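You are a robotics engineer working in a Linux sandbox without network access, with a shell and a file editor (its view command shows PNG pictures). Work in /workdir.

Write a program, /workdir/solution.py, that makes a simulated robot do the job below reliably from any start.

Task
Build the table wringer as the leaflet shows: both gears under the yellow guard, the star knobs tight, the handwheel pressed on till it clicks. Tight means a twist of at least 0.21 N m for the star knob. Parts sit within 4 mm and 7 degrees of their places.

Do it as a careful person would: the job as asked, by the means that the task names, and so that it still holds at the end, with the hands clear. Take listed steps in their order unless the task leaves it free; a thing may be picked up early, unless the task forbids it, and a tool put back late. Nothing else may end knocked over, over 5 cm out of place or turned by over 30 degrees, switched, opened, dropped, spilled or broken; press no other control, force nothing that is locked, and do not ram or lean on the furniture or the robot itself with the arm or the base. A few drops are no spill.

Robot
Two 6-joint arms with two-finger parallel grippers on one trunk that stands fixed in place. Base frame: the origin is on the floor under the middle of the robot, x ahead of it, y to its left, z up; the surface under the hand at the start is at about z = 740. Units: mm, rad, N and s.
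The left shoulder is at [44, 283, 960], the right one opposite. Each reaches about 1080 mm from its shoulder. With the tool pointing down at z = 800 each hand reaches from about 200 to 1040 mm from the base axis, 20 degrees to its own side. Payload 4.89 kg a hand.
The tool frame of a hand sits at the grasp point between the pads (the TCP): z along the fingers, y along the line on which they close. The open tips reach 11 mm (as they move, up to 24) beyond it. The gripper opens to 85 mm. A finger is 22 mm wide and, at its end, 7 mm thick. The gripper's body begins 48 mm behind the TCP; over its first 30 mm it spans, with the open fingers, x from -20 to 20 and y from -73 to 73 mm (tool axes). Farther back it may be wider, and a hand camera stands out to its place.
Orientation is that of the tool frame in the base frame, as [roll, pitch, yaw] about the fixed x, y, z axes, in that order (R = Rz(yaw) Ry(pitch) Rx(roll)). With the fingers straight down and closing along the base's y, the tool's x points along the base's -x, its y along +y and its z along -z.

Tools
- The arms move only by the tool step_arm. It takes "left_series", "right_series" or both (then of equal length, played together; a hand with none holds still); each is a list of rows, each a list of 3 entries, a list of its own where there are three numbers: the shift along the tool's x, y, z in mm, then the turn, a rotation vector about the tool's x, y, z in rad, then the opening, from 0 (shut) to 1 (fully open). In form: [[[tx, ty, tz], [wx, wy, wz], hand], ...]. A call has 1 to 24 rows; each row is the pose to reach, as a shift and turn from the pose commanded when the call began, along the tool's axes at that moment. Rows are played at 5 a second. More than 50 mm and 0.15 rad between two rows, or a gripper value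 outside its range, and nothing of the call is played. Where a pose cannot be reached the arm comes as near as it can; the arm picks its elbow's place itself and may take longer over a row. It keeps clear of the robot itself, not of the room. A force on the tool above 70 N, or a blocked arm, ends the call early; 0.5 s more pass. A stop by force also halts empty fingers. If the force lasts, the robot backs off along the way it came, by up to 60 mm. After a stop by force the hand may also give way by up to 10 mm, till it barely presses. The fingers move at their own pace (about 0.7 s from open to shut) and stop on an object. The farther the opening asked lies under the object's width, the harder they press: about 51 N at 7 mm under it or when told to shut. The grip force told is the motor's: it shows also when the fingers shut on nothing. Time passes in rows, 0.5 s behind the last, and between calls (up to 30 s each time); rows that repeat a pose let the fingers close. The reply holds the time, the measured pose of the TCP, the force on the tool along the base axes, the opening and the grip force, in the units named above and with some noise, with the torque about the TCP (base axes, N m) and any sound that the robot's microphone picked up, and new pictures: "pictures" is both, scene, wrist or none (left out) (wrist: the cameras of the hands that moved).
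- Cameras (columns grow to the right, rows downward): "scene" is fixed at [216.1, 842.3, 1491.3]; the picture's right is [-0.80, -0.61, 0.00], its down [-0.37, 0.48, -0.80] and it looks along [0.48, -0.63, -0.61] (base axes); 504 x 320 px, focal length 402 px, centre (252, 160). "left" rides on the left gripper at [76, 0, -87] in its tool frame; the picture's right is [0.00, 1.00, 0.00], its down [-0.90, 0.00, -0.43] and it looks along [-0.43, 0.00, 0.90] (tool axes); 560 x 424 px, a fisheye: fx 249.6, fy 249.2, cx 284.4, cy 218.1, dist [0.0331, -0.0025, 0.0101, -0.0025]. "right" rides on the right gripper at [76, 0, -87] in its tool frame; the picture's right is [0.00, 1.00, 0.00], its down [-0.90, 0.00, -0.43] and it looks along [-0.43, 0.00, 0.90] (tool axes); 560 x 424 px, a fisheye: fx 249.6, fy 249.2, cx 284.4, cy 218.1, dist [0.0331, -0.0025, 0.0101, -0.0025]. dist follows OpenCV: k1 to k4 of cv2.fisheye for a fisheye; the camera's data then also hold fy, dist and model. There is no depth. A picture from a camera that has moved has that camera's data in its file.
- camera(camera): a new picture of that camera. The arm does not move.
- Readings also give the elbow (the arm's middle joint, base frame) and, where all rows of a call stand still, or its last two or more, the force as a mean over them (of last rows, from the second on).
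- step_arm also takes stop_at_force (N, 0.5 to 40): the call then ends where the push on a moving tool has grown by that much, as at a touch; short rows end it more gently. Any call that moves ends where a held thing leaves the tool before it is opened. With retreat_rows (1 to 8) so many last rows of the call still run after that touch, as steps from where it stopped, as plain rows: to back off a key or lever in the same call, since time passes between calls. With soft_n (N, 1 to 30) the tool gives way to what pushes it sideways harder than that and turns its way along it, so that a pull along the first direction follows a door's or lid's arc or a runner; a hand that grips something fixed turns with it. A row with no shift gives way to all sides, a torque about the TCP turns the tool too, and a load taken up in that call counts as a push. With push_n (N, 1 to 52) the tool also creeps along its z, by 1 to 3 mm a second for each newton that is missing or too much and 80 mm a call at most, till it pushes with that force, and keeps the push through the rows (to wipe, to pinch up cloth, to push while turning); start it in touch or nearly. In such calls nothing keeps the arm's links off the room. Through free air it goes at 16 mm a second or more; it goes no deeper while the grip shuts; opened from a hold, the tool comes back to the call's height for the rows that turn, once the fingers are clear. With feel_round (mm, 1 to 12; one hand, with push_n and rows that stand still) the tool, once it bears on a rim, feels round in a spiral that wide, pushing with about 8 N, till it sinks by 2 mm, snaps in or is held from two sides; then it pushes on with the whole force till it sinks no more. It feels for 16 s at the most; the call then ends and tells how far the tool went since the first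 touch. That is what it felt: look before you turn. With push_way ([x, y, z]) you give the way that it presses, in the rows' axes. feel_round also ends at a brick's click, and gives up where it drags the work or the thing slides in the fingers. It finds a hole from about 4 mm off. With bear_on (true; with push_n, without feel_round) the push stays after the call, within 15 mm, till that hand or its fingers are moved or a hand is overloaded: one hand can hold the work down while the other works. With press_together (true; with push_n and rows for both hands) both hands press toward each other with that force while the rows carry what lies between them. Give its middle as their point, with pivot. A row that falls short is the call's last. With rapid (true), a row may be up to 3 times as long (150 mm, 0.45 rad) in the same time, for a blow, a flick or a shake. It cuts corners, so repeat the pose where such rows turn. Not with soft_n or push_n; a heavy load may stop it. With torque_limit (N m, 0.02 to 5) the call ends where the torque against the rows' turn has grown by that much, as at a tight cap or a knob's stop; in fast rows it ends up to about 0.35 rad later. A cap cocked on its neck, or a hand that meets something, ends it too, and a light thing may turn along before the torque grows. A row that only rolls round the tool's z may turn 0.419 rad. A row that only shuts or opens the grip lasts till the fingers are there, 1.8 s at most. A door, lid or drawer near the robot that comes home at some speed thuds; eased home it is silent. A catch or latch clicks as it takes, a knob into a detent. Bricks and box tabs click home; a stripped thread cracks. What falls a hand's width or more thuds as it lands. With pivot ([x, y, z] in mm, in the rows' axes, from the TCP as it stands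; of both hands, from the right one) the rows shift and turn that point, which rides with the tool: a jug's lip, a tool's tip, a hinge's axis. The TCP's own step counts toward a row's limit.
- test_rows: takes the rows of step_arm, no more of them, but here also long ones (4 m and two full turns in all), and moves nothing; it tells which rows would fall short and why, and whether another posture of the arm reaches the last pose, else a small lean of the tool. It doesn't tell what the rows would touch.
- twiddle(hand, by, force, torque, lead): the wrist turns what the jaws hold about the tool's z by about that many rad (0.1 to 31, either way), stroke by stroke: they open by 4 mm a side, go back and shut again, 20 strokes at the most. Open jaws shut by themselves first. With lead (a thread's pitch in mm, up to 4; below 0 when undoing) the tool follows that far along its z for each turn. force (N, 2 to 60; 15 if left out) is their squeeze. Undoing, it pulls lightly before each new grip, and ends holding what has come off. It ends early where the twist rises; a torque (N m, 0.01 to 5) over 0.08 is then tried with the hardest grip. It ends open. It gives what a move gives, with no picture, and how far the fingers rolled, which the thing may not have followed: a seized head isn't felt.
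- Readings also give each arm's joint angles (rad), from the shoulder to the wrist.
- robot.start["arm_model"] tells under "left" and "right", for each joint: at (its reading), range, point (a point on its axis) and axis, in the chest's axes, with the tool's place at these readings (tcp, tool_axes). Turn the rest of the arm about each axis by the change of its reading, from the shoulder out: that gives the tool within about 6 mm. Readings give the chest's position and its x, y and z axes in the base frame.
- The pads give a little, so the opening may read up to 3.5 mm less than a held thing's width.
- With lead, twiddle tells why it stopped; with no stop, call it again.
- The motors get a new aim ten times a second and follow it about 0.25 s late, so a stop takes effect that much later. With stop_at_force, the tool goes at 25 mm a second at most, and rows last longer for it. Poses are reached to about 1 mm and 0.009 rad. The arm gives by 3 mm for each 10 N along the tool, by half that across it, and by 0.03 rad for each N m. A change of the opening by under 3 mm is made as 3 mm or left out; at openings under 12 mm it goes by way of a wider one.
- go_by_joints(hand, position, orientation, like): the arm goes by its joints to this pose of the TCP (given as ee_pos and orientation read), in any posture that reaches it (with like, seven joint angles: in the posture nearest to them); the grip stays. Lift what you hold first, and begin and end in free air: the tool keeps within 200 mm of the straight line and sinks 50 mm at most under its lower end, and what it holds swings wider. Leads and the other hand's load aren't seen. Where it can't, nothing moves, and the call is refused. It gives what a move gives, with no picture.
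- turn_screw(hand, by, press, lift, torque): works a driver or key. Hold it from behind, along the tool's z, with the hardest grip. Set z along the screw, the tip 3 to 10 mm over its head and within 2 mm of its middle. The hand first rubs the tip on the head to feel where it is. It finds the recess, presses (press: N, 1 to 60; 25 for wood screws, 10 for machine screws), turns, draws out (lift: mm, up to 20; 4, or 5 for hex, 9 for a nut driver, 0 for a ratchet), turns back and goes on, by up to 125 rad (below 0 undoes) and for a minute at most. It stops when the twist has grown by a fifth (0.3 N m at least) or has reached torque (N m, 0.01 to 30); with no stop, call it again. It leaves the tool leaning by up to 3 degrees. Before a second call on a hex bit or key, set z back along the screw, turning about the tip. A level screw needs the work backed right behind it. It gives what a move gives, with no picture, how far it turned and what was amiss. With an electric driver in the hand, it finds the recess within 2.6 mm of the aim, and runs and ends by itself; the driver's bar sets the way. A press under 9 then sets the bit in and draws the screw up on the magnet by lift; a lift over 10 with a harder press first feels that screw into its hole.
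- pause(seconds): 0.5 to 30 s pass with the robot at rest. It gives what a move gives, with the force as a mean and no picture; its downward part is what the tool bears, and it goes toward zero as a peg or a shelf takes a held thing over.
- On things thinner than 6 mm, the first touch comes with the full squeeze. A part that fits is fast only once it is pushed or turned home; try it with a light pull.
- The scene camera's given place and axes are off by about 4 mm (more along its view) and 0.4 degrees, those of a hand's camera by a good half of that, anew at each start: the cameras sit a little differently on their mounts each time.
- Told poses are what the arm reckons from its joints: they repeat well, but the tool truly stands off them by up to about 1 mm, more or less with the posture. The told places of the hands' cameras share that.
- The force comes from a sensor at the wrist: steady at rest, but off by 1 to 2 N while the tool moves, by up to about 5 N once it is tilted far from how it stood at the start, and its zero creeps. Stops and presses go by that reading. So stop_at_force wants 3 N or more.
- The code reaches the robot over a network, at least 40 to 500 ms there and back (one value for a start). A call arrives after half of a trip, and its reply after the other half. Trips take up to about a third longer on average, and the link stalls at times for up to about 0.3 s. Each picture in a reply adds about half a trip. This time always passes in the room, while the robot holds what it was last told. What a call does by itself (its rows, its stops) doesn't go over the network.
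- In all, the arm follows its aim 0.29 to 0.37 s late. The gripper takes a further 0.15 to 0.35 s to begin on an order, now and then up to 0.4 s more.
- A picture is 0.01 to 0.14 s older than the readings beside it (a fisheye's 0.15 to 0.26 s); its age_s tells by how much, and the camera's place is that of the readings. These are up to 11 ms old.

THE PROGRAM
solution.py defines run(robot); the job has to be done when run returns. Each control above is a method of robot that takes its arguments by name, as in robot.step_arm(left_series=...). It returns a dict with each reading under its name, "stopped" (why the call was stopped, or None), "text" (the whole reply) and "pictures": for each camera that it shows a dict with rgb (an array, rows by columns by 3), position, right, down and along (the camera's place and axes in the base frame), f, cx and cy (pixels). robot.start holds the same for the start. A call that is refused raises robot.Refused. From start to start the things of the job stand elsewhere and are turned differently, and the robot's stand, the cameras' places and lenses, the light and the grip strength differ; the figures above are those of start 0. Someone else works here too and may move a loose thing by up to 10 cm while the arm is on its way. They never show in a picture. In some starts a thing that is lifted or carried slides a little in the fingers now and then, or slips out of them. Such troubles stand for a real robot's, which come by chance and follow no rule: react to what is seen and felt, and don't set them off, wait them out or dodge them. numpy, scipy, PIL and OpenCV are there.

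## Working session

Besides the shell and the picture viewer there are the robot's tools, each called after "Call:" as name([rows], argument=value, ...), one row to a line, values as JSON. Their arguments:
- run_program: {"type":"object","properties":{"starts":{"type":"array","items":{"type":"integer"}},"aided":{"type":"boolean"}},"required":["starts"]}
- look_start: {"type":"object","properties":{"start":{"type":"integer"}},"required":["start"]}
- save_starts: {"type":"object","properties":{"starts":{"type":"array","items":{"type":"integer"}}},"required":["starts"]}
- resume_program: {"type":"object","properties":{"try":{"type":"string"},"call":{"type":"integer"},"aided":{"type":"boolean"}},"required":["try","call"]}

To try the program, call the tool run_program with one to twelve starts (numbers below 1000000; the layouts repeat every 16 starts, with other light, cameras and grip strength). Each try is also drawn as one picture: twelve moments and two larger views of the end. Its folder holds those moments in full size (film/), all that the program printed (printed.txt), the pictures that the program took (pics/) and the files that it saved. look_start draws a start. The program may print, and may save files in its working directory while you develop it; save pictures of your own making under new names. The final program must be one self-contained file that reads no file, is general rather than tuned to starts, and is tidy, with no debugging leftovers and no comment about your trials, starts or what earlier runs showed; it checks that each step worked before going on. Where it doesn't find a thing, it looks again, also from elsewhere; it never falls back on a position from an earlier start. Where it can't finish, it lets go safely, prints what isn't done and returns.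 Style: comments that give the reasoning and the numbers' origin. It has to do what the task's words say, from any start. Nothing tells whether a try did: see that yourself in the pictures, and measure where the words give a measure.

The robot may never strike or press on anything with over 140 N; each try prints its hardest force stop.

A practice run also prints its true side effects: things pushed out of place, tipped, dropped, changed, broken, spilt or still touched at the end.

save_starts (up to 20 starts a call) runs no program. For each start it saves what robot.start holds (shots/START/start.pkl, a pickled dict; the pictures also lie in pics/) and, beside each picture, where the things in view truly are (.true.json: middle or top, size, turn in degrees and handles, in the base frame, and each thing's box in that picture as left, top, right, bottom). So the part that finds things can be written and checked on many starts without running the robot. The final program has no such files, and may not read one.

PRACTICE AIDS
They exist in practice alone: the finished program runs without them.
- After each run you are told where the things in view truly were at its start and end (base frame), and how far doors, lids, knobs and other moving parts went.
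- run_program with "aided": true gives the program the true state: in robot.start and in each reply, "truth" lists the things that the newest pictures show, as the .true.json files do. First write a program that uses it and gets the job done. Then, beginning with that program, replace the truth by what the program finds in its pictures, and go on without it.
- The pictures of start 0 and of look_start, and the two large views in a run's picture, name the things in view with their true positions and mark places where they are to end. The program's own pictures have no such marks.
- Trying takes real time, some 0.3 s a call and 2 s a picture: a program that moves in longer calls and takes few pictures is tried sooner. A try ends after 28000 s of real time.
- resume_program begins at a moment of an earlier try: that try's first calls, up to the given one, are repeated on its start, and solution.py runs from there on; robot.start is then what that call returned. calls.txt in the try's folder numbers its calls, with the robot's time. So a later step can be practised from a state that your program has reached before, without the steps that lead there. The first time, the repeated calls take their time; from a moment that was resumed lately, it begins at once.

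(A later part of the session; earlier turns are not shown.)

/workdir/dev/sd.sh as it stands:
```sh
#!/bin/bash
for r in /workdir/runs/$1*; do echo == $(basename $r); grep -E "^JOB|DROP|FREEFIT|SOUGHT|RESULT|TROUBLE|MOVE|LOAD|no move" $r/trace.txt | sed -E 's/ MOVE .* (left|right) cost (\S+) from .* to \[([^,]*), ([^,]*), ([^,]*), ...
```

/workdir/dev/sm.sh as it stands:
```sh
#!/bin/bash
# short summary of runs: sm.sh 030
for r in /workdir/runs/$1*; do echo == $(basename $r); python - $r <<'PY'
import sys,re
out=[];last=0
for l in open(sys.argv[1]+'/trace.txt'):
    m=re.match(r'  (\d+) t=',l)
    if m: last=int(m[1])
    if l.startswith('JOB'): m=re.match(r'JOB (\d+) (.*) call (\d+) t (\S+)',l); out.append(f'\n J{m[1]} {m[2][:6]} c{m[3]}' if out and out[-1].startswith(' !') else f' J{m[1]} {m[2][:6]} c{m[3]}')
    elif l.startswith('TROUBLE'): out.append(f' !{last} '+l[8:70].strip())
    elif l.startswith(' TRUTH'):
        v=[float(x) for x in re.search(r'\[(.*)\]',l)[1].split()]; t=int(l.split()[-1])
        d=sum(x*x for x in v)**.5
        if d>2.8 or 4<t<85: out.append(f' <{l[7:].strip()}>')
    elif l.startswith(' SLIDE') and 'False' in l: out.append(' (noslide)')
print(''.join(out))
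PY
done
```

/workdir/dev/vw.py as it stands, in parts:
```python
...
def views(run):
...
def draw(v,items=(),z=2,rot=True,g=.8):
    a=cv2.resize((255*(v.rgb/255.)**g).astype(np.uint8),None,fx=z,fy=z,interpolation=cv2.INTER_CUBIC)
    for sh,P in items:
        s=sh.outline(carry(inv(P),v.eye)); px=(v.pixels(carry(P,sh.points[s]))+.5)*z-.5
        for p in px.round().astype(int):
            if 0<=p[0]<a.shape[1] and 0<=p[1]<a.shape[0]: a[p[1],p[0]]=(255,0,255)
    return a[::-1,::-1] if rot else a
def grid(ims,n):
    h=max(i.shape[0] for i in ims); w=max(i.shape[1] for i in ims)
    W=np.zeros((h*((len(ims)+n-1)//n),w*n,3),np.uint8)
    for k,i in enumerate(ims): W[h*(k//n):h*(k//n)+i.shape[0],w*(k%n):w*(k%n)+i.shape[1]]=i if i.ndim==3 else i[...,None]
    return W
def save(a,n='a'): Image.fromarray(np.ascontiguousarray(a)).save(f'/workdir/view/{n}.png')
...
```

```bash
cd /workdir/dev; ./sm.sh 033; ./sd.sh 033 | cut -c1-140 | grep -v "^JOB" | head -150
```

```text
== 033_start44
 J0 findin c0 J1 placin c38 !47 dropped on purpose
 J2 bronze c102 !112 dropped on purpose
 J3 bronze c157 !170 the bronze block is not where it was
 J4 drip p c247 !256 dropped on purpose
 J5 cream  c300 !310 dropped on purpose
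 J6 blue r c421 !430 dropped on purpose
 J7 black  c465 !474 dropped on purpose !573 the black block was not found again
 J8 black  c589 !590 the black block is not where it was
== 033_start45
 J0 findin c0 J1 placin c41 J2 bronze c52 J3 bronze c73 J4 drip p c100 !110 dropped on purpose !204 the drip pan was not found again !218 no grip brings a drip pan to its place !295 the drip pan was not found again !295 no grip brings a drip pan to its place !367 the drip pan was not found again !367 no grip brings a drip pan to its place !445 the drip pan is not where it was !525 the drip pan was not found again !528 the drip pan is not where it was
== 033_start46
 J0 findin c0 J1 placin c45 J2 bronze c57 J3 bronze c73 !84 dropped on purpose
 J4 drip p c165 J5 cream  c183 J6 blue r c203 J7 black  c220 !227 the fingers missed the black block
 J8 black  c261 <black pressure block [-1.79  0.37  2.16] tilt 5> J9 spring c277 !287 dropped on purpose
 J10 spring c323 <red spring [ 1.18 -0.24  1.08] tilt 6> J11 guard c356 J12 top ba c392 J13 star k c408 J14 star k c466 J15 far fe c527 J16 near f c566 !575 dropped on purpose
 J17 handwh c632 !642 dropped on purpose !718 the handwheel was not found again !720 the handwheel is not where it was !777 the handwheel was not found again !780 the handwheel is not where it was !838 the handwheel was not found again !840 the handwheel is not where it was !903 the handwheel was not found again !906 the handwheel is not where it was !956 the handwheel was not found again !958 the handwheel is not where it was
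== 033_start47
 J0 findin c0 J1 placin c41 J2 bronze c41 !51 dropped on purpose
 J3 bronze c100 J4 drip p c153 !163 dropped on purpose !249 the drip pan was not found again !262 no grip brings a drip pan to its place !322 the drip pan was not found again !322 no grip brings a drip pan to its place !390 the drip pan was not found again !390 no grip brings a drip pan to its place !456 the drip pan was not found again !456 no grip brings a drip pan to its place !531 the drip pan was not found again !531 no grip brings a drip pan to its place
== 033_start44
 mv left 1.8 ->987.5,146.1,740.0 20 20
 DROP bronze block at [922. 125. 789.]
TROUBLE dropped on purpose
 FREEFIT 25 guesses [62, 64, 67] 0.79 at [928. 126. 758.] up [ 0. -1. 0.] 6s
 SOUGHT mid [928.3 126.1 757.7] up [ 0. -1. 0.] tilt 90 | err [ 0.3 -0.9 -0.3] tilt 90
 mv left 3.3 ->957.5,176.1,757.7 15 15
 mv left 4.0 ->845.2,113.6,842.2 10 10
 DROP bronze block at [850. 250. 862.]
TROUBLE dropped on purpose
 FREEFIT 25 guesses [127, 129, 131] 0.74 at [851. 263. 755.] up [-0.85 -0.01 -0.53] 6s
 SOUGHT mid [850.6 263.4 755.3] up [-0.85 -0.01 -0.53] tilt 122 | err [-0.4 -0.6 0.3] tilt 123
 mv left 5.0 ->777.5,326.1,757.7 15 15
 mv left 3.5 ->845.7,113.3,796.2 40 50
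 mv left 2.2 ->957.5,416.1,740.0 20 20
 mv left 5.5 ->867.5,266.1,752.0 32 nan
TROUBLE the bronze block is not where it was
 FREEFIT 24 guesses [184, 186, 188] 0.69 at [893. 404. 756.] up [ 0.85 0.01 -0.53] 5s
 SOUGHT mid [893.4 404.5 755.5] up [ 0.85 0.01 -0.53] tilt 122 | err [-0.6 -0.5 0.5] tilt 123
 mv left 8.2 ->807.5,356.1,752.0 2 30
 FREEFIT 25 guesses [202, 204, 208] 0.76 at [798. 352. 752.] up [-1. 0. -0.] 6s
 SOUGHT mid [798.2 351.7 752. ] up [-1. 0. -0.] tilt 90 | err [-0.8 -0.3 -0. ] tilt 90
 mv left 5.7 ->807.5,356.1,740.0 50 40
 FREEFIT 25 guesses [224, 226, 230] 0.77 at [807. 356. 750.] up [ 0. -0. 1.] 6s
 SOUGHT mid [807.3 355.7 750. ] up [ 0. -0. 1.] tilt 0 | err [-0.7 -0.3 -0. ] tilt 0
 mv left 4.0 ->872.6,-115.4,796.1 50 50
 mv left 2.8 ->858.6,-0.4,753.9 10 10
 DROP drip pan at [869. 201. 938.]
TROUBLE dropped on purpose
 FREEFIT 48 guesses [271, 273, 275] 0.27 at [854. 215. 748.] up [ 0. -0. 1.] 9s
 FREEFIT 48 guesses [277, 279, 282] 0.56 at [869. 213. 757.] up [-0.07 0.11 0.99] 8s
 SOUGHT mid [869.2 212.9 757.2] up [-0.07 0.11 0.99] tilt 8 | err [-1.8 -0.1 0.2] tilt 6
 mv left 1.4 ->858.9,-0.8,753.9 9 10
 mv left 0.1 ->859.8,-1.1,805.2 0 15
 DROP cream roller at [728. 24. 839.]
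TROUBLE dropped on purpose
 FREEFIT 32 guesses [325, 327, 330] 0.42 at [733. 24. 766.] up [ 0. -0.01 -1. ] 10s
 FREEFIT 33 guesses [332, 334, 337] 0.43 at [733. 23. 766.] up [-0. -0.02 1. ] 10s
 FREEFIT 29 guesses [340, 343, 346] 0.36 at [733. 22. 766.] up [-0. -0.97 -0.22] 8s
 FREEFIT 31 guesses [366, 368, 371] 0.42 at [733. 25. 765.] up [ 0. 0.29 -0.96] 9s
 FREEFIT 30 guesses [373, 375, 378] 0.49 at [732. 22. 767.] up [ 0. -0.72 0.69] 8s
 FREEFIT 27 guesses [381, 383, 386] 0.04 at [735. -10. 758.] up [ 0. -0. 1.] 8s
 FREEFIT 29 guesses [388, 390, 393] 0.44 at [733. 24. 766.] up [ 0. 0.81 -0.59] 9s
 FREEFIT 35 guesses [395, 398, 401] 0.47 at [732. 23. 766.] up [-0. 0.01 1. ] 10s
 SOUGHT mid [732. 22.4 766.9] up [ 0. -0.72 0.69] tilt 46 | err [-1. -1.6 0.9] tilt 90
 mv right 0.3 ->859.2,-1.1,805.2 16 23
 mv right 0.8 ->859.1,0.7,841.0 0 7
 DROP blue roller at [789. 36. 907.]
TROUBLE dropped on purpose
 FREEFIT 27 guesses [445, 448, 451] 0.59 at [735. 44. 758.] up [ 0. -0. 1.] 8s
 SOUGHT mid [735.2 44.1 758. ] up [ 0. -0. 1.] tilt 0 | err [ 0.2 0.1 -0. ] tilt 90
 mv left 2.5 ->859.0,-1.0,841.0 0 7
 mv left 1.1 ->846.1,114.2,853.9 10 10
 DROP black block at [775. -63. 864.]
TROUBLE dropped on purpose
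 FREEFIT 48 guesses [488, 490, 493] 0.05 at [ 541. -117. 754.] up [ 0. -0.57 -0.82] 10s
 FREEFIT 24 guesses [495, 498, 501] 0.22 at [822. 53. 821.] up [ 1. -0. 0.02] 7s
 FREEFIT 25 guesses [504, 506, 509] 0.15 at [840. -86. 782.] up [-0.76 0. -0.65] 7s
 FREEFIT 25 guesses [512, 514, 517] 0.00 at [ 667. -207. 754.] up [-0. -0. -1.] 6s
 FREEFIT 25 guesses [519, 522, 525] 0.14 at [844. 121. 857.] up [-1. -0. -0.] 5s
 FREEFIT 24 guesses [545, 547, 549] 0.13 at [ 857. -775. 753.] up [-0.85 -0. 0.53] 2s
 FREEFIT 24 guesses [552, 555, 558] 0.22 at [837. -70. 819.] up [-0.87 -0.11 -0.47] 7s
 FREEFIT 24 guesses [560, 562, 566] 0.17 at [ 679. -315. 776.] up [-1. 0. -0.] 6s
 FREEFIT 48 guesses [570, 572, 574] 0.36 at [ 899. -407. 769.] up [ 0.86 -0.12 -0.5 ] 9s
TROUBLE the black block was not found again
 mv right 1.3 ->845.4,113.0,853.9 20 20
 mv right 3.0 ->872.7,-113.6,854.0 30 30
TROUBLE the black block is not where it was
 FREEFIT 48 guesses [604, 607, 610] 0.18 at [842. -81. 784.] up [ 0. 0. -1.] 10s
 FREEFIT 24 guesses [613, 616, 619] 0.09 at [809. -14. 768.] up [-0. -0. -1.] 7s
 FREEFIT 25 guesses [621, 623, 626] 0.26 at [854. -75. 779.] up [ 0.67 0.17 -0.72] 7s
 FREEFIT 24 guesses [646, 649, 652] 0.20 at [572. 20. 754.] up [0. 0. 1.] 7s
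 FREEFIT 24 guesses [655, 658, 661] 0.27 at [844. -91. 791.] up [-0.39 0.9 0.19] 7s
== 033_start45
 mv left 4.0 ->824.7,117.0,841.6 10 10
 mv right 6.8 ->900.7,-207.9,740.0 40 40
 mv right 4.4 ->819.7,-113.1,841.9 10 10
 mv left 2.4 ->822.2,1.9,754.0 0 0
 DROP drip pan at [806. 95. 962.]
TROUBLE dropped on purpose
 FREEFIT 24 guesses [125, 128, 131] 0.30 at [716. 120. 831.] up [ 0.64 -0.46 -0.61] 6s
 FREEFIT 48 guesses [133, 135] 0.42 at [1077. 207. 862.] up [-0.24 0.11 -0.96] 5s
 FREEFIT 25 guesses [137, 140, 143] 0.00 at [803. 90. 748.] up [0. 0. 1.] 4s
 FREEFIT 25 guesses [145, 147, 150] 0.20 at [1024. 250. 833.] up [-0.69 -0.72 0.04] 4s
 FREEFIT 25 guesses [152, 155, 158] 0.33 at [928. 75. 874.] up [0.26 0.91 0.32] 5s
 FREEFIT 24 guesses [178, 180, 182] -0.04 at [737. 139. 748.] up [-0. -0. 1.] 3s
 FREEFIT 48 guesses [184, 186, 189] 0.25 at [1063. 65. 838.] up [0.96 0.26 0.01] 7s
 FREEFIT 48 guesses [192, 195] 0.12 at [1009. 88. 748.] up [0. 0. 1.] 5s
 FREEFIT 48 guesses [198, 200] 0.23 at [1077. 219. 827.] up [ 0.02 -0.04 1. ] 5s
 FREEFIT 48 guesses [202, 205] 0.20 at [1009. -91. 824.] up [ 0.59 -0.79 0.18] 6s
TROUBLE the drip pan was not found again
 mv left 1.1 ->750.7,302.1,740.0 20 20
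TROUBLE no grip brings a drip pan to its place
 FREEFIT 24 guesses [231, 234, 237] -0.08 at [718. 170. 748.] up [0. 0. 1.] 4s
 FREEFIT 24 guesses [239, 241, 243] -0.02 at [724. 149. 748.] up [-0. -0. 1.] 4s
 FREEFIT 25 guesses [245, 248, 251] 0.01 at [806. 88. 748.] up [-0. -0. 1.] 5s
 FREEFIT 48 guesses [270, 272, 275] 0.14 at [1035. 9. 768.] up [ 0. -1. 0.] 8s
 FREEFIT 48 guesses [277, 279, 282] 0.20 at [1047. 63. 768.] up [-0. -1. -0.] 7s
 FREEFIT 48 guesses [288, 291] 0.07 at [998. 29. 768.] up [ 0. -1. -0.] 4s
 FREEFIT 24 guesses [294, 296] 0.34 at [1060. -149. 841.] up [-0.94 0.31 0.16] 3s
TROUBLE the drip pan was not found again
TROUBLE no grip brings a drip pan to its place
 FREEFIT 24 guesses [309, 312, 315] -0.08 at [719. 154. 748.] up [-0. -0. 1.] 5s
 FREEFIT 24 guesses [317, 319, 321] 0.01 at [741. 140. 748.] up [-0. -0. -1.] 3s
 FREEFIT 25 guesses [323, 326, 329] 0.00 at [807. 89. 748.] up [-0. 0. 1.] 4s
 FREEFIT 48 guesses [349, 351, 354] 0.23 at [1054. 5. 826.] up [ 0.64 -0.76 0.07] 8s
 FREEFIT 48 guesses [357, 359] 0.35 at [1076. 216. 836.] up [0.95 0.21 0.23] 4s
 FREEFIT 48 guesses [361, 363] 0.25 at [1038. 138. 899.] up [-0.85 -0.29 -0.43] 4s
 FREEFIT 24 guesses [366, 368] 0.25 at [1077. -135. 836.] up [0.89 0.2 0.4 ] 3s
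TROUBLE the drip pan was not found again
TROUBLE no grip brings a drip pan to its place
 FREEFIT 24 guesses [381, 384, 387] 0.21 at [716. 148. 768.] up [-0. -1. 0.] 5s
 FREEFIT 24 guesses [389, 391, 393] 0.01 at [730. 149. 748.] up [ 0. -0. 1.] 3s
 FREEFIT 25 guesses [395, 398, 401] 0.01 at [805. 88. 748.] up [-0. -0. 1.] 4s
 FREEFIT 48 guesses [421, 423, 426] 0.18 at [1062. 58. 748.] up [ 0. -0. 1.] 7s
 FREEFIT 48 guesses [428, 432] 0.49 at [1015. -28. 824.] up [-0.6 -0.76 -0.23] 5s
 FREEFIT 24 guesses [434, 436] 0.09 at [1068. 235. 768.] up [ 0. -1. -0.] 2s
 FREEFIT 48 guesses [439, 442] 0.13 at [1007. 30. 748.] up [0. 0. 1.] 4s
 SOUGHT mid [1014.6 -28.2 823.7] up [-0.6 -0.76 -0.23] tilt 104 | err [ 256.6 -126.2 26.7] tilt 107
 mv left 6.3 ->900.7,302.1,740.0 72 50
TROUBLE the drip pan is not where it was
 FREEFIT 48 guesses [459, 462] 0.18 at [1053. 57. 748.] up [0. 0. 1.] 4s
 FREEFIT 48 guesses [465, 467, 470] 0.13 at [1011. 83. 748.] up [-0. -0. 1.] 8s
 FREEFIT 49 guesses [473, 476, 478] 0.22 at [1017. -26. 823.] up [-0.61 0.77 0.2 ] 8s
 FREEFIT 48 guesses [499, 502] 0.26 at [1032. -55. 836.] up [-0.88 0.4 0.27] 5s
 FREEFIT 48 guesses [505, 508] 0.12 at [1022. 75. 748.] up [0. 0. 1.] 4s
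 FREEFIT 24 guesses [510, 512, 515] 0.17 at [1085. -107. 825.] up [0.84 0.19 0.51] 4s
 FREEFIT 48 guesses [523, 526] 0.39 at [1011. 38. 768.] up [-0. -1. -0.] 4s
TROUBLE the drip pan was not found again
 mv left 6.3 ->900.7,302.1,740.0 72 50
TROUBLE the drip pan is not where it was
== 033_start46
 mv left 4.3 ->843.4,-140.2,841.7 30 30
 mv left 4.2 ->838.6,90.0,841.9 10 10
 DROP bronze block at [839. 93. 996.]
TROUBLE dropped on purpose
 FREEFIT 48 guesses [99, 101, 103] 0.83 at [977. 252. 752.] up [1. 0. 0.] 6s
 SOUGHT mid [976.9 252.2 752. ] up [1. 0. 0.] tilt 90 | err [ 0.9 0.2 -0. ] tilt 90
 FREEFIT 24 guesses [105, 107, 109] 0.81 at [863. 246. 752.] up [-1. 0. 0.] 5s
 SOUGHT mid [863.4 245.5 752. ] up [-1. 0. 0.] tilt 90 | err [ 0.4 -0.5 0. ] tilt 90
 mv left 1.1 ->731.7,324.8,740.0 20 20
 mv left 5.6 ->851.7,264.8,752.0 0 0
 mv left 5.8 ->821.7,264.8,740.0 40 50
 FREEFIT 25 guesses [147, 149, 151] 0.82 at [822. 265. 750.] up [-0. 0. 1.] 5s
 SOUGHT mid [821.6 264.6 750. ] up [-0. 0. 1.] tilt 0 | err [ 0.6 -0.4 -0. ] tilt 0
 mv left 4.0 ->840.0,89.4,841.9 10 10
 mv left 2.0 ->840.7,-24.8,754.1 10 10
 mv right 0.2 ->840.9,-24.9,804.9 0 7
 mv right 0.3 ->839.9,-25.0,840.9 0 7
 mv right 1.1 ->841.2,-140.5,854.0 10 10
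```

```bash
cd /workdir/dev; cat vw.py ev.py ed.py tr.py; ls ../runs | tail -20
```

```text
# offline access to logged views of a run:  V=views('012_start13'); draw(V[i],[(shape,pose)])
import sys,pickle,glob,json; sys.path.insert(0,'/workdir')
from solution import *
from PIL import Image
class FakeArm: pass
def views(run):
    L=pickle.load(open(f'/workdir/runs/{run}/views.pkl','rb'))
    fs=[f for f in sorted(glob.glob(f'/workdir/runs/{run}/pics/*.png'),key=lambda f:int(f.split('/')[-1].split('_')[0])) if 'scene' not in f][-len(L):]
    out=[]
    for l,f in zip(L,fs):
        j=json.load(open(f[:-3]+'json')); j['rgb']=np.array(Image.open(f).convert('RGB'))
        a=FakeArm(); a.pose=l['tool']; a.opening=l['opening']; a.mount=l['mount']; a.side=l['side']
        v=View(j,a); v.log=l; v.call=l['call']; v.file=f; out.append(v)
    return out
def draw(v,items=(),z=2,rot=True,g=.8):
    a=cv2.resize((255*(v.rgb/255.)**g).astype(np.uint8),None,fx=z,fy=z,interpolation=cv2.INTER_CUBIC)
    for sh,P in items:
        s=sh.outline(carry(inv(P),v.eye)); px=(v.pixels(carry(P,sh.points[s]))+.5)*z-.5
        for p in px.round().astype(int):
            if 0<=p[0]<a.shape[1] and 0<=p[1]<a.shape[0]: a[p[1],p[0]]=(255,0,255)
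    return a[::-1,::-1] if rot else a
def grid(ims,n):
    h=max(i.shape[0] for i in ims); w=max(i.shape[1] for i in ims)
    W=np.zeros((h*((len(ims)+n-1)//n),w*n,3),np.uint8)
    for k,i in enumerate(ims): W[h*(k//n):h*(k//n)+i.shape[0],w*(k%n):w*(k%n)+i.shape[1]]=i if i.ndim==3 else i[...,None]
    return W
def save(a,n='a'): Image.fromarray(np.ascontiguousarray(a)).save(f'/workdir/view/{n}.png')
if __name__=='__main__':
    V=views(sys.argv[1]); cs=[int(c) for c in sys.argv[2].split(',')] if len(sys.argv)>2 else [v.call for v in V]
    print([v.call for v in V]); z=float(sys.argv[3]) if len(sys.argv)>3 else 1
    ims=[]
    for v in V:
        if v.call in cs:
            a=draw(v,[(KINDS[n].shape,P) for n,P in v.log['things']] if len(sys.argv)>4 else [],z).copy(); cv2.putText(a,str(v.call),(5,20),0,.7,(255,255,0),2); ims.append(a)
    save(grid(ims,int(3.4/z)))
# offline evaluation of free_fit on the logged close views
from vw import *
import solution as S, re, os, time
def stands(run):
    n=sorted(int(f[5:-4]) for f in os.listdir(f'/workdir/runs/{run}') if f.startswith('state'))[1]
    class R: start={}; Refused=None
    b=restore(R,run,n); S.ROOM.clear()
    return [t for t in b.things if not isinstance(t,Part)]
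def cases(run):
    V={v.call:v for v in views(run)}; st=stands(run)
    for l in open(f'/workdir/runs/{run}/trace.txt'):
        m=re.match(r' FREEFIT (.*) \d+ guesses \[(.*?)\] (\S+) at \[(.*?)\]',l)
        if m and m[2]:
            vs=[V[int(c)] for c in m[2].split(',')]; k=KINDS[m[1]]; place=np.array(m[4].split(),float)
            known=[Part(KINDS[n],P) for n,P in vs[-1].log['things']]+st
            T=[t for v in vs for t in v.log['truth'] or [] if NAMES.get(t['name'],WHEEL if t['name']=='red handwheel' else None) is k]
            yield k,vs,place,known,T,float(m[3])
if __name__=='__main__':
  for run in sys.argv[1:]:
    for k,vs,place,known,T,old in cases(run):
        t0=time.time(); near=[t for t in known if norm(t.middle-place)<350]
        clouds=[c for c in lumps(k,vs,known,[place])[:2] if norm(c.mean(0)-place)<100+k.shape.size.max()/2]
        G=[P for c in clouds for P in attitudes(k,c,vs,near)]; t1=time.time()-t0
        P,m=S._ff(k,G,vs,near) if G else (None,0)
        if P is None: print(run,k.name,[v.call for v in vs],'none'); continue
        mid=carry(P,k.shape.middle); t=min(T,key=lambda t:norm(t['centre']-mid),default=None)
        f=fit(k.shape,P,vs,[.01]*3+[1e-4]*3,(1.5,),near)[1]
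        print(run[4:],k.name,[v.call for v in vs],'old %.2f merit %.2f found %.2f'%(old,m,f),mid.round(),'tilt %.0f'%np.degrees(np.arccos(np.clip(P[2,2],-1,1))),'|',*( [(mid-t['centre']).round(1),t['tilt']] if t and norm(mid-t['centre'])<60 else ['FALSE']),len(G),'%.0fs %.0fs'%(t1,time.time()-t0),flush=True)
def sub(p,a,b):
    p='/workdir/dev/'+p; s=open(p).read(); assert s.count(a)>=1,(p,a); open(p,'w').write(s.replace(a,b))
def cut(p,a,b,new):
    p='/workdir/dev/'+p; s=open(p).read(); i=s.index(a); j=s.index(b,i); open(p,'w').write(s[:i]+new+s[j:])
BASE,SHAPES,HAND,VIEW,ARM,PARTS,SEARCH,ROOM,BENCH,HANDS,BUILD=['src/'+n+'.py' for n in '10_base 20_shapes 30_hand 40_view 50_arm 60_parts 65_search 70_room 75_bench 80_handling 85_build'.split()]
# tr.py run first last : the calls in a range, compactly
import sys,re
a,b=int(sys.argv[2]),int(sys.argv[3]); n=0; w=int(sys.argv[4]) if len(sys.argv)>4 else 250
for l in open(f'/workdir/runs/{sys.argv[1]}/trace.txt'):
    m=re.match(r'  (\d+) t=',l)
    if m: n=int(m[1])
    if a<=n<=b:
        l=l.strip().replace(', ',' ').replace('press_together=True push_n=','PT').replace('stop_at_force=','sf').replace('STOP=stopped in ','STOP ').replace('the force on the tool changed by as much as was asked','force').replace(' the commanded pose','')
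        l=re.sub(r'; now lies.*?( EXTRA|$)',r'\1',l); l=re.sub(r' g=\S+','',l) if len(sys.argv)<6 else l
        print(l[:w])
028_start5
029_start2
030_start33
030_start35
030_start36
030_start37
030_start38
030_start39
030_start40
030_start41
031_start42
031_start43
032_start34
032_start49
032_start53
032_start56
033_start44
033_start45
033_start46
033_start47
```

```bash
cd /workdir/dev; python vw.py 033_start45 113,115,119,121,125,128,131,137,140 1 | cut -c1-400
```

```text
[3, 5, 8, 10, 13, 15, 17, 19, 21, 23, 27, 29, 31, 33, 35, 37, 39, 41, 44, 45, 51, 52, 55, 61, 67, 70, 73, 76, 82, 88, 94, 100, 103, 115, 117, 120, 122, 125, 128, 131, 133, 135, 137, 140, 143, 145, 147, 150, 152, 155, 158, 160, 162, 164, 166, 169, 171, 173, 175, 178, 180, 182, 184, 186, 189, 192, 195, 198, 200, 202, 205, 208, 214, 221, 223, 226, 228, 231, 234, 237, 239, 241, 243, 245, 248, 251, 253
```

```bash
cd /workdir/dev; python vw.py 033_start45 115,117,120,122,125,128,131,137,140 1 >/dev/null
```

```text
(no output)
```

View /workdir/view/a.png

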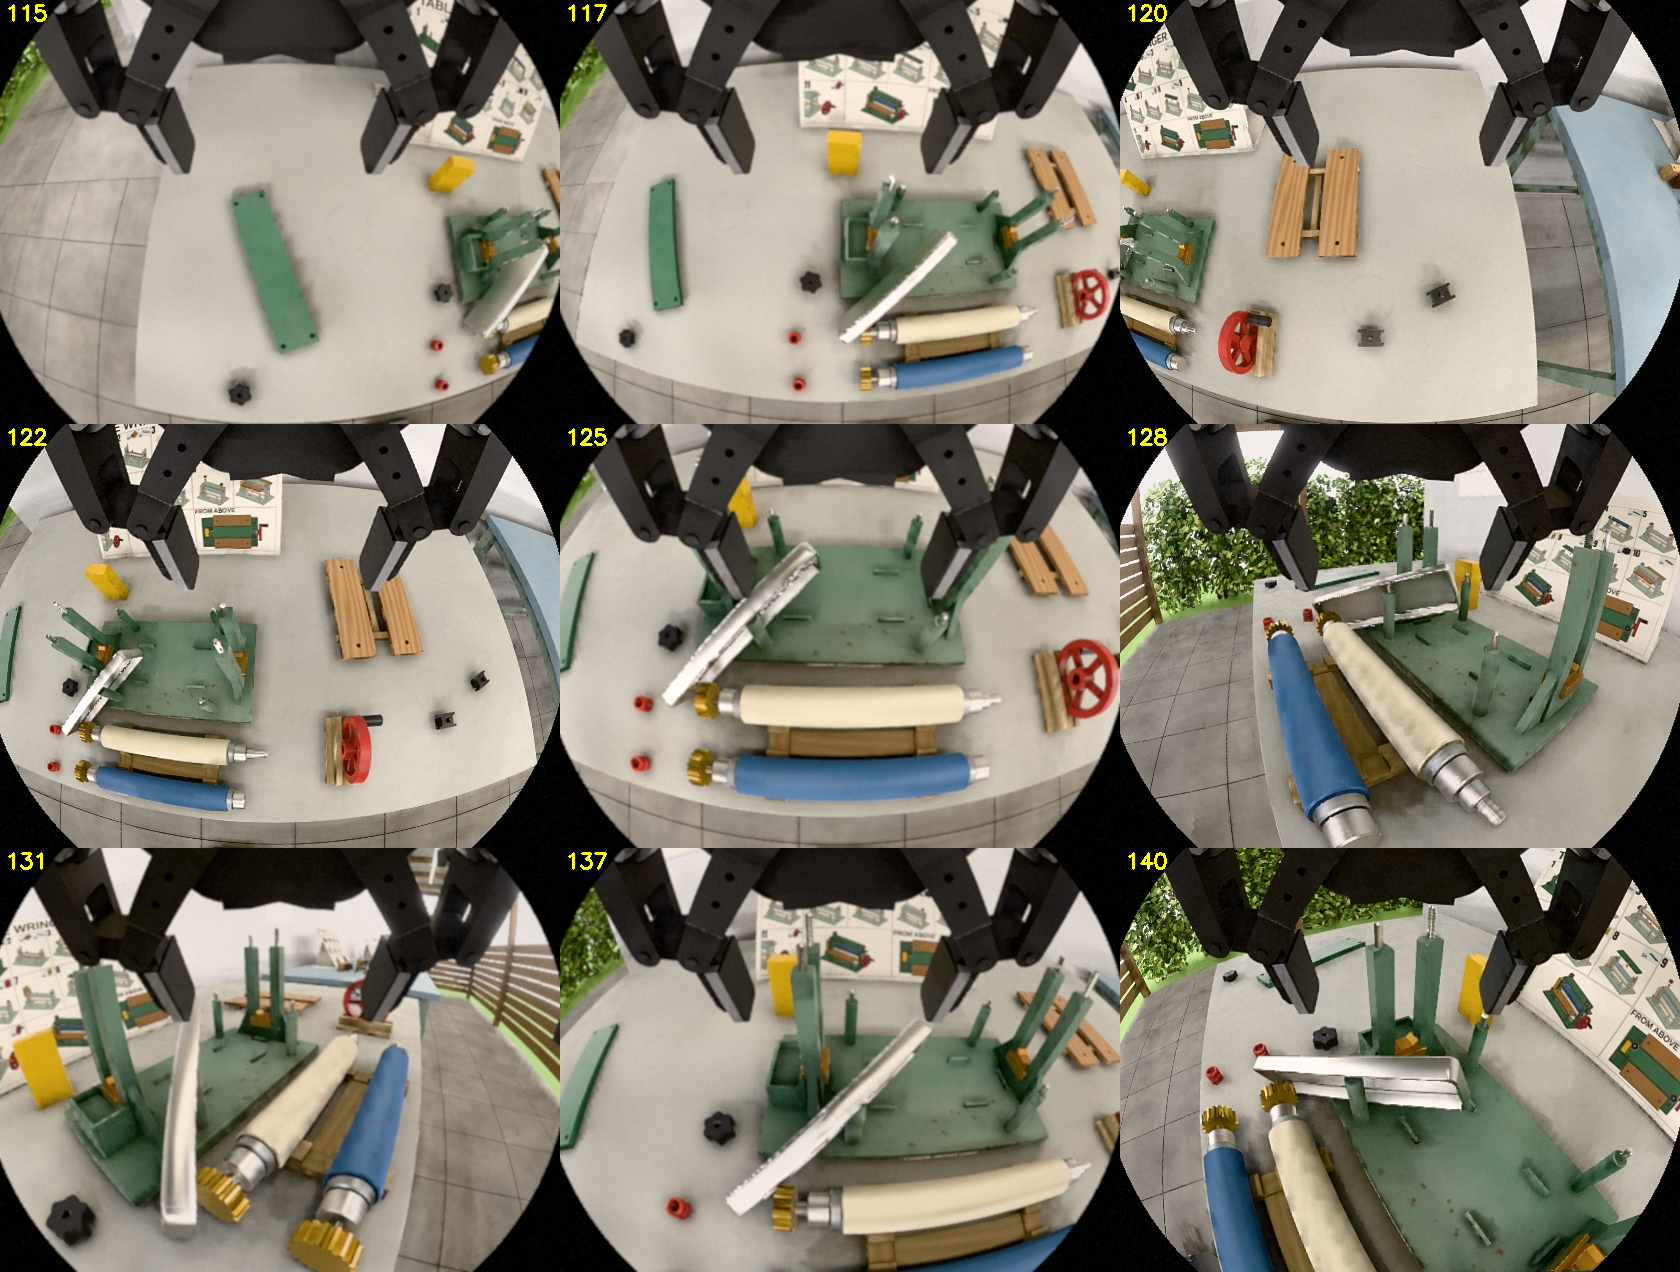

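```bash
cd /workdir/dev; ./sd.sh 033_start47 | cut -c1-140 | sed -n 1,30p; ./sd.sh 033_start46 | cut -c1-140 | grep -A24 "JOB 17"; python vw.py 033_start47 0 1 2>/dev/null | cut -c1-420
```

```text
== 033_start47
JOB 0 finding the parts call 0 t 0 cpu 0
JOB 1 placing the frame call 41 t 96.0 cpu 27
JOB 2 bronze block call 41 t 96.0 cpu 32
 mv left 4.5 ->848.6,112.6,842.0 20 20
 DROP bronze block at [697. 179. 810.]
TROUBLE dropped on purpose
 FREEFIT 25 guesses [67, 69, 72] 0.84 at [729. 193. 750.] up [-0. 0. -1.] 6s
 SOUGHT mid [728.9 193.4 750. ] up [-0. 0. -1.] tilt 180 | err [-0.1 0.4 -0. ] tilt 180
 mv left 8.7 ->718.0,289.5,740.0 42 42
 mv left 4.0 ->849.3,112.4,842.0 10 10
JOB 3 bronze block call 100 t 266.9 cpu 64
 mv left 6.5 ->718.0,229.5,752.0 45 45
 FREEFIT 25 guesses [114, 116, 119] 0.79 at [709. 227. 752.] up [-1. 0. -0.] 5s
 SOUGHT mid [708.7 227.4 752. ] up [-1. 0. -0.] tilt 90 | err [-0.3 0.4 -0. ] tilt 90
 mv left 5.4 ->688.0,199.5,740.0 50 40
 FREEFIT 25 guesses [134, 136, 139] 0.78 at [688. 200. 750.] up [-0. 0. 1.] 6s
 SOUGHT mid [687.9 200.2 750. ] up [-0. 0. 1.] tilt 0 | err [-0.1 0.2 -0. ] tilt 0
 mv right 4.1 ->845.9,-117.4,842.0 20 20
JOB 4 drip pan call 153 t 417.1 cpu 114
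 mv left 2.0 ->847.6,-2.5,753.9 10 10
 DROP drip pan at [746. 87. 974.]
TROUBLE dropped on purpose
 FREEFIT 49 guesses [178, 181, 184] 0.06 at [747. 84. 748.] up [-0. -0. 1.] 8s
 FREEFIT 48 guesses [186, 189, 192] 0.17 at [759. 137. 748.] up [-0. -0. 1.] 7s
 FREEFIT 24 guesses [194, 196, 198] 0.36 at [755. 156. 834.] up [0.61 0.66 0.44] 6s
 FREEFIT 1 guesses [200, 202, 204] 0.10 at [862. 347. 748.] up [-0. -0. 1.] 1s
 FREEFIT 25 guesses [207, 210, 213] 0.10 at [846. -4. 762.] up [-0. -0. 1.] 4s
 FREEFIT 48 guesses [233, 235, 238] 0.25 at [1040. -28. 813.] up [ 0.51 -0.84 -0.16] 9s
 FREEFIT 48 guesses [242, 245] 0.17 at [1024. 51. 833.] up [ 0.25 -0.92 -0.3 ] 5s
JOB 17 handwheel call 632 t 1402.5 cpu 269
 mv right 2.2 ->839.0,124.2,804.9 0 50
 DROP handwheel at [ 834. 150. 1017.]
TROUBLE dropped on purpose
 FREEFIT 50 guesses [658, 660, 662] 0.25 at [831. 146. 784.] up [0. 0.87 0.5 ] 11s
 FREEFIT 50 guesses [665, 667, 669] 0.26 at [835. 151. 784.] up [-0. 0.87 -0.5 ] 10s
 FREEFIT 1 guesses [672, 674, 678] 0.11 at [ 686. -291. 808.] up [-0. -0. 1.] 2s
 FREEFIT 48 guesses [699, 701, 704] 0.18 at [823. 115. 784.] up [-0. 0.5 0.87] 10s
 FREEFIT 50 guesses [706, 708, 710] 0.18 at [838. 138. 784.] up [-0. 0.87 -0.5 ] 10s
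 FREEFIT 50 guesses [712, 714, 717] 0.23 at [834. 147. 784.] up [ 0. -0.87 -0.5 ] 10s
TROUBLE the handwheel was not found again
 mv left 1.8 ->839.8,123.2,804.9 48 50
TROUBLE the handwheel is not where it was
 FREEFIT 49 guesses [734, 736, 738] 0.25 at [831. 145. 784.] up [-0. 0.87 0.5 ] 10s
 FREEFIT 49 guesses [740, 742, 745] 0.24 at [817. 124. 784.] up [0. 1. 0.] 10s
 FREEFIT 49 guesses [765, 767, 770] 0.21 at [837. 149. 784.] up [ 0. -0.87 -0.5 ] 10s
 FREEFIT 49 guesses [772, 774, 776] 0.27 at [832. 148. 784.] up [-0. 0.87 0.5 ] 11s
TROUBLE the handwheel was not found again
 mv right 1.8 ->839.8,123.2,804.9 48 50
TROUBLE the handwheel is not where it was
 FREEFIT 49 guesses [794, 796, 798] 0.24 at [833. 146. 784.] up [-0. -0.87 -0.5 ] 11s
 FREEFIT 49 guesses [801, 803, 805] 0.27 at [836. 151. 784.] up [ 0. 0.87 -0.5 ] 10s
 FREEFIT 49 guesses [825, 827, 830] 0.20 at [829. 150. 784.] up [ 0. -0.87 0.5 ] 10s
 FREEFIT 49 guesses [832, 834, 837] 0.16 at [806. 112. 784.] up [-0. -0.5 -0.87] 10s
TROUBLE the handwheel was not found again
[3, 5, 8, 10, 13, 15, 17, 19, 21, 23, 27, 29, 31, 33, 35, 37, 39, 41, 44, 57, 59, 62, 64, 67, 69, 72, 75, 82, 88, 94, 100, 102, 108, 114, 116, 119, 122, 128, 134, 136, 139, 141, 147, 153, 156, 168, 170, 173, 175, 178, 181, 184, 186, 189, 192, 194, 196, 198, 200, 202, 204, 207, 210, 213, 216, 218, 220, 222, 225, 227, 229, 231, 233, 235, 238, 240, 242, 245, 247, 250, 252, 258, 265, 267, 270, 272, 275, 278, 281, 283, 28
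```

```bash
cd /workdir/dev; cat > t.py <<'E'
from vw import *
ims=[]
for run,cs in (('033_start47',(178,181,184)),('033_start46',(658,660,662))):
    for v in views(run):
        if v.call in cs:
            a=draw(v,[],1).copy(); cv2.putText(a,str(v.call),(5,20),0,.7,(255,255,0),2); ims.append(a)
save(grid(ims,3))
E
python t.py
```

```text
(no output)
```

View /workdir/view/a.png

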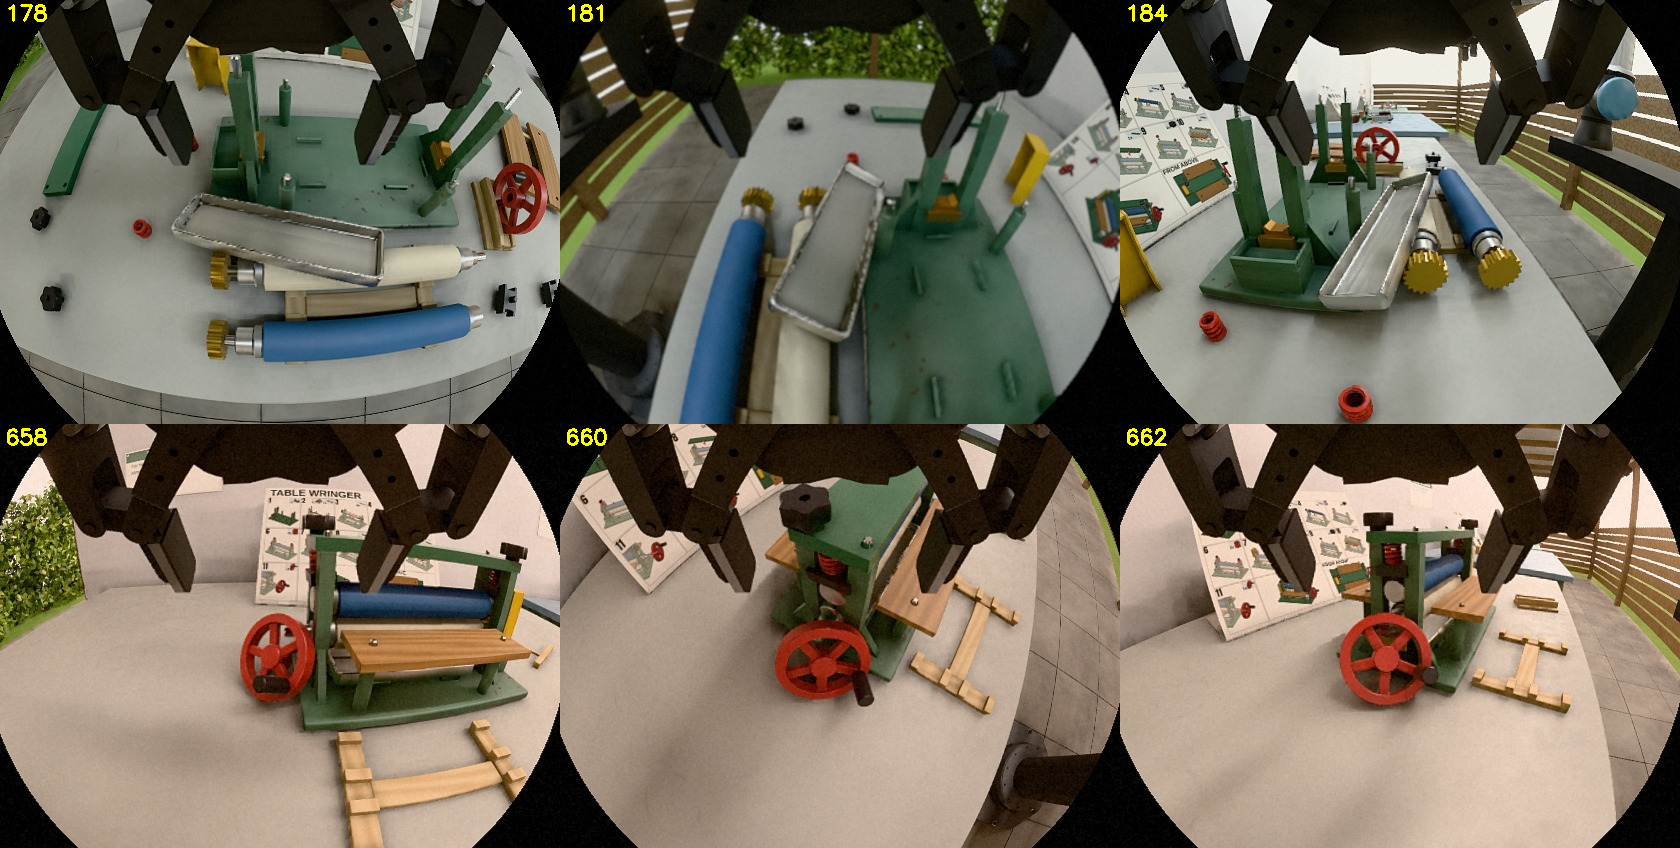

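```bash
cd /workdir/runs; for r in 0[12]* 03*; do [ -f $r/trace.txt ] || continue; echo "$r jobs=$(grep -c ^JOB $r/trace.txt) $(grep -E '^TROUBLE' $r/trace.txt | grep -E 'slipped|missed|fell from' | cut -c9-45 | sort | uniq -c | tr -s ' ' | tr '\n' ';')"; done
```

```text
010_start13 jobs=0 
011_start13 jobs=0 
012_start13 jobs=0 
013_start13 jobs=0 
014_start13 jobs=0 
015_start13 jobs=0 
016_start13 jobs=0 
017_start13 jobs=0 
018_start13 jobs=0 
019_start13 jobs=0 
020_start13 jobs=0 
021_start13 jobs=0 
022_start13 jobs=0 
023_start16 jobs=0 
023_start17 jobs=0 
023_start18 jobs=0 
023_start19 jobs=0 
023_start20 jobs=0 
023_start21 jobs=0 
023_start22 jobs=0 
023_start23 jobs=0 
024_start24 jobs=0 
024_start25 jobs=0 
024_start26 jobs=0 
024_start27 jobs=0 
024_start28 jobs=0 
024_start29 jobs=0 
024_start30 jobs=0 
024_start31 jobs=0 
025_start0 jobs=12 
025_start13 jobs=16  1 the feed board fell from between the ; 1 the fingers missed the bronze block;
025_start2 jobs=17  1 the feed board fell from between the ;
025_start5 jobs=2 
026_start2 jobs=0 
027_start2 jobs=0 
028_start0 jobs=13  1 the top bar slipped out of the hand;
028_start13 jobs=14 
028_start2 jobs=16  1 the blue roller slipped out of the ha; 1 the feed board fell from between the ; 1 the fingers missed the bronze block; 1 the spring slipped out of the hand;
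028_start5 jobs=1 
029_start2 jobs=4 
030_start33 jobs=16  1 the fingers missed the bronze block;
030_start35 jobs=19 
030_start36 jobs=19 
030_start37 jobs=5  1 the drip pan slipped out of the hand;
030_start38 jobs=19  1 the handwheel slipped out of the hand;
030_start39 jobs=19  1 the spring slipped out of the hand;
030_start40 jobs=5 
030_start41 jobs=19 
031_start42 jobs=9  1 the bronze block slipped out of the h;
031_start43 jobs=9  1 the black block slipped out of the ha; 1 the bronze block slipped out of the h; 1 the spring slipped out of the hand; 1 the star knob slipped out of the hand;
032_start34 jobs=19  1 the fingers missed the bronze block; 1 the spring slipped out of the hand;
032_start49 jobs=19 
032_start53 jobs=11  1 the fingers missed the black block;
032_start56 jobs=4  2 the fingers missed the bronze block;
033_start44 jobs=9 
033_start45 jobs=5 
033_start46 jobs=18  1 the fingers missed the black block;
033_start47 jobs=5 
```

```bash
cd /workdir/runs; for r in 028_start0 028_start2 030_start37 030_start38 030_start39 032_start34; do echo "== $r"; grep -B3 -A0 "slipped out" $r/trace.txt | cut -c1-330; grep -A70 "slipped out" $r/trace.txt | grep -E "SOUGHT|MOVE|TROUBLE|JOB" | head -5 | cut -c1-200; done
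```

```text
== 028_start0
  219 t=418.9 slide_in<enter l4 p=[839.8, 27.2, 953.3] f=[-0.4, -0.9, -3.2] o=58.0 g=50.4
  220 t=419.8 slide_in<enter l1 p=[839.6, 27.1, 948.3] f=[0.5, -0.4, -3.2] o=58.0 g=50.1
  221 t=421.2 slide_in<enter l4 stop_at_force=10 p=[837.7, 26.8, 934.7] f=[0.4, -0.9, 1.2] o=47.6 g=0.0 STOP=stopped in row 3 (left hand): the held thing left the tool; the commanded pose is now the measured one
TROUBLE the top bar slipped out of the hand
TROUBLE the top bar slipped out of the hand
TROUBLE no top bar was found
TROUBLE no grip brings a top bar to its place
TROUBLE no grip brings a top bar to its place
TROUBLE no grip brings a top bar to its place
== 028_start2
  145 t=308.1 take<take l2 stop_at_force=10 p=[652.7, -10.2, 780.1] f=[0.1, -0.2, 0.2] o=48.0 g=0.0
  146 t=310.1 grip<take l1 p=[652.7, -10.2, 780.1] f=[0.2, 0.0, 0.5] o=35.5 g=59.0
  147 t=311.7 take<take l3 p=[652.4, -10.4, 820.2] f=[0.2, 0.1, 0.0] o=28.0 g=0.1 STOP=stopped in row 3 (left hand): the held thing left the tool; the commanded pose is now the measured one
TROUBLE the blue roller slipped out of the hand
--
  212 t=436.4 grip<take r1 p=[648.8, 186.6, 768.1] f=[-0.7, -0.1, 0.5] o=17.9 g=40.6
  213 t=437.7 take<take r3 p=[648.8, 186.5, 808.4] f=[-0.6, 0.7, -0.8] o=17.9 g=39.9
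  214 t=439.7 travel<bring_over r14 p=[750.8, 72.1, 895.3] f=[-1.0, 0.0, 0.0] o=9.9 g=0.1 STOP=stopped in row 7 (right hand): the held thing left the tool; the commanded pose is now the measured one EXTRA={'heard': 'thud'}
TROUBLE the spring slipped out of the hand
TROUBLE the blue roller slipped out of the hand
 MOVE blue roller left cost 0.1 from [655.8, -10.8, 765.5, 0.0, 0.0, -83.1] to [837.0, 47.5, 841.0, -6.0, -5.7, 87.6] leans 0 7 skew 0
JOB 7 black block call 176 t 369.1 cpu 53
 MOVE black block right cost 1.1 from [749.2, -344.7, 740.0, 0.0, 0.0, 33.1] to [832.6, -66.2, 853.9, -0.0, 0.0, 87.6] leans 10 10 skew 0
JOB 8 black block call 192 t 399.0 cpu 54
== 030_start37
  159 t=313.0 grip<take l1 p=[991.6, 445.5, 763.8] f=[-0.9, 0.1, -0.2] o=56.1 g=46.9
  160 t=314.3 take<take l3 p=[991.9, 445.5, 803.6] f=[-0.9, 0.5, -1.8] o=56.1 g=46.9
  161 t=319.0 travel<bring_over l20 p=[941.5, 359.2, 954.6] f=[-0.1, 0.0, -0.5] o=48.0 g=0.1 STOP=stopped in row 9 (left hand): the held thing left the tool; the commanded pose is now the measured one EXTRA={'heard': 'thud'}
TROUBLE the drip pan slipped out of the hand
TROUBLE the drip pan slipped out of the hand
TROUBLE no grip brings a drip pan to its place
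TROUBLE no grip brings a drip pan to its place
TROUBLE no grip brings a drip pan to its place
TROUBLE no grip brings a drip pan to its place
== 030_start38
  475 t=972.8 grip<take r1 p=[700.4, -220.0, 842.6] f=[-0.2, 0.5, 1.4] o=13.5 g=40.6
  476 t=974.1 take<take r3 p=[700.9, -220.2, 882.3] f=[0.1, 0.6, -0.5] o=13.5 g=40.4
  477 t=976.8 travel<bring_over r9 p=[823.9, -121.3, 837.8] f=[-0.8, 2.2, 0.8] o=14.0 g=6.7
TROUBLE the handwheel slipped out of the hand
TROUBLE the handwheel slipped out of the hand
 MOVE handwheel right cost 2.7 from [850.9, -123.9, 793.0, 0.0, 0.0, -90.9] to [860.1, -78.4, 805.1, 7.8, -7.9, -90.6] leans 40 50 skew 0
JOB 18 pressing the handwheel on call 507 t 1024.8 cpu 76
== 030_start39
  180 t=440.9 grip<take r1 p=[671.9, 175.6, 768.9] f=[0.0, 0.4, 0.1] o=17.6 g=45.5
  181 t=442.2 take<take r2 p=[672.1, 175.8, 809.4] f=[-0.3, 0.2, -1.2] o=17.6 g=45.5
  182 t=444.3 travel<bring_over r15 p=[773.6, 55.1, 896.1] f=[-0.2, 0.6, -0.8] o=7.9 g=0.1 STOP=stopped in row 7 (right hand): the held thing left the tool; the commanded pose is now the measured one
TROUBLE the spring slipped out of the hand
TROUBLE the spring slipped out of the hand
 MOVE spring left cost 2.2 from [650.6, 434.6, 740.0, 0.0, -0.0, -1.5] to [854.5, -94.1, 868.7, 0.0, 0.0, -16.3] leans 20 20 skew 0
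JOB 10 spring call 213 t 518.8 cpu 58
 MOVE spring left cost 3.4 from [770.0, 101.1, 740.0, -0.0, 0.0, -0.7] to [862.8, 136.4, 868.9, 0.0, -0.0, -1.6] leans 20 20 skew 0
== 032_start34
  210 t=514.8 take<take r3 p=[648.5, 187.0, 808.6] f=[-0.3, 0.3, -0.2] o=17.9 g=43.5
  211 t=516.5 travel<bring_over r15 p=[705.7, 132.1, 853.9] f=[-0.6, 0.3, 0.2] o=8.1 g=0.0 STOP=stopped in row 4 (right hand): the held thing left the tool; the commanded pose is now the measured one
  212 t=518.3 travel<bring_over seconds=1 
TROUBLE the spring slipped out of the hand
TROUBLE the spring slipped out of the hand
 SOUGHT spring mid [692.9 181.1 747.7] up [-1.    0.   -0.04] tilt 92 | err [-0.1  0.1 -1.3] tilt 90
 MOVE spring right cost 2.0 from [724.0, 234.0, 740.0, 0.0, -0.0, 29.9] to [833.3, -63.6, 868.8, 0.0, -0.0, -17.2] leans 10 10 skew 0
JOB 10 spring call 247 t 611.3 cpu 73
 MOVE spring left cost 7.3 from [684.3, 176.5, 748.1, -22.3, 90.2, 21.8] to [674.4, 157.6, 740.0, 0.0, 0.0, 105.0] leans 32 60 skew 0
```

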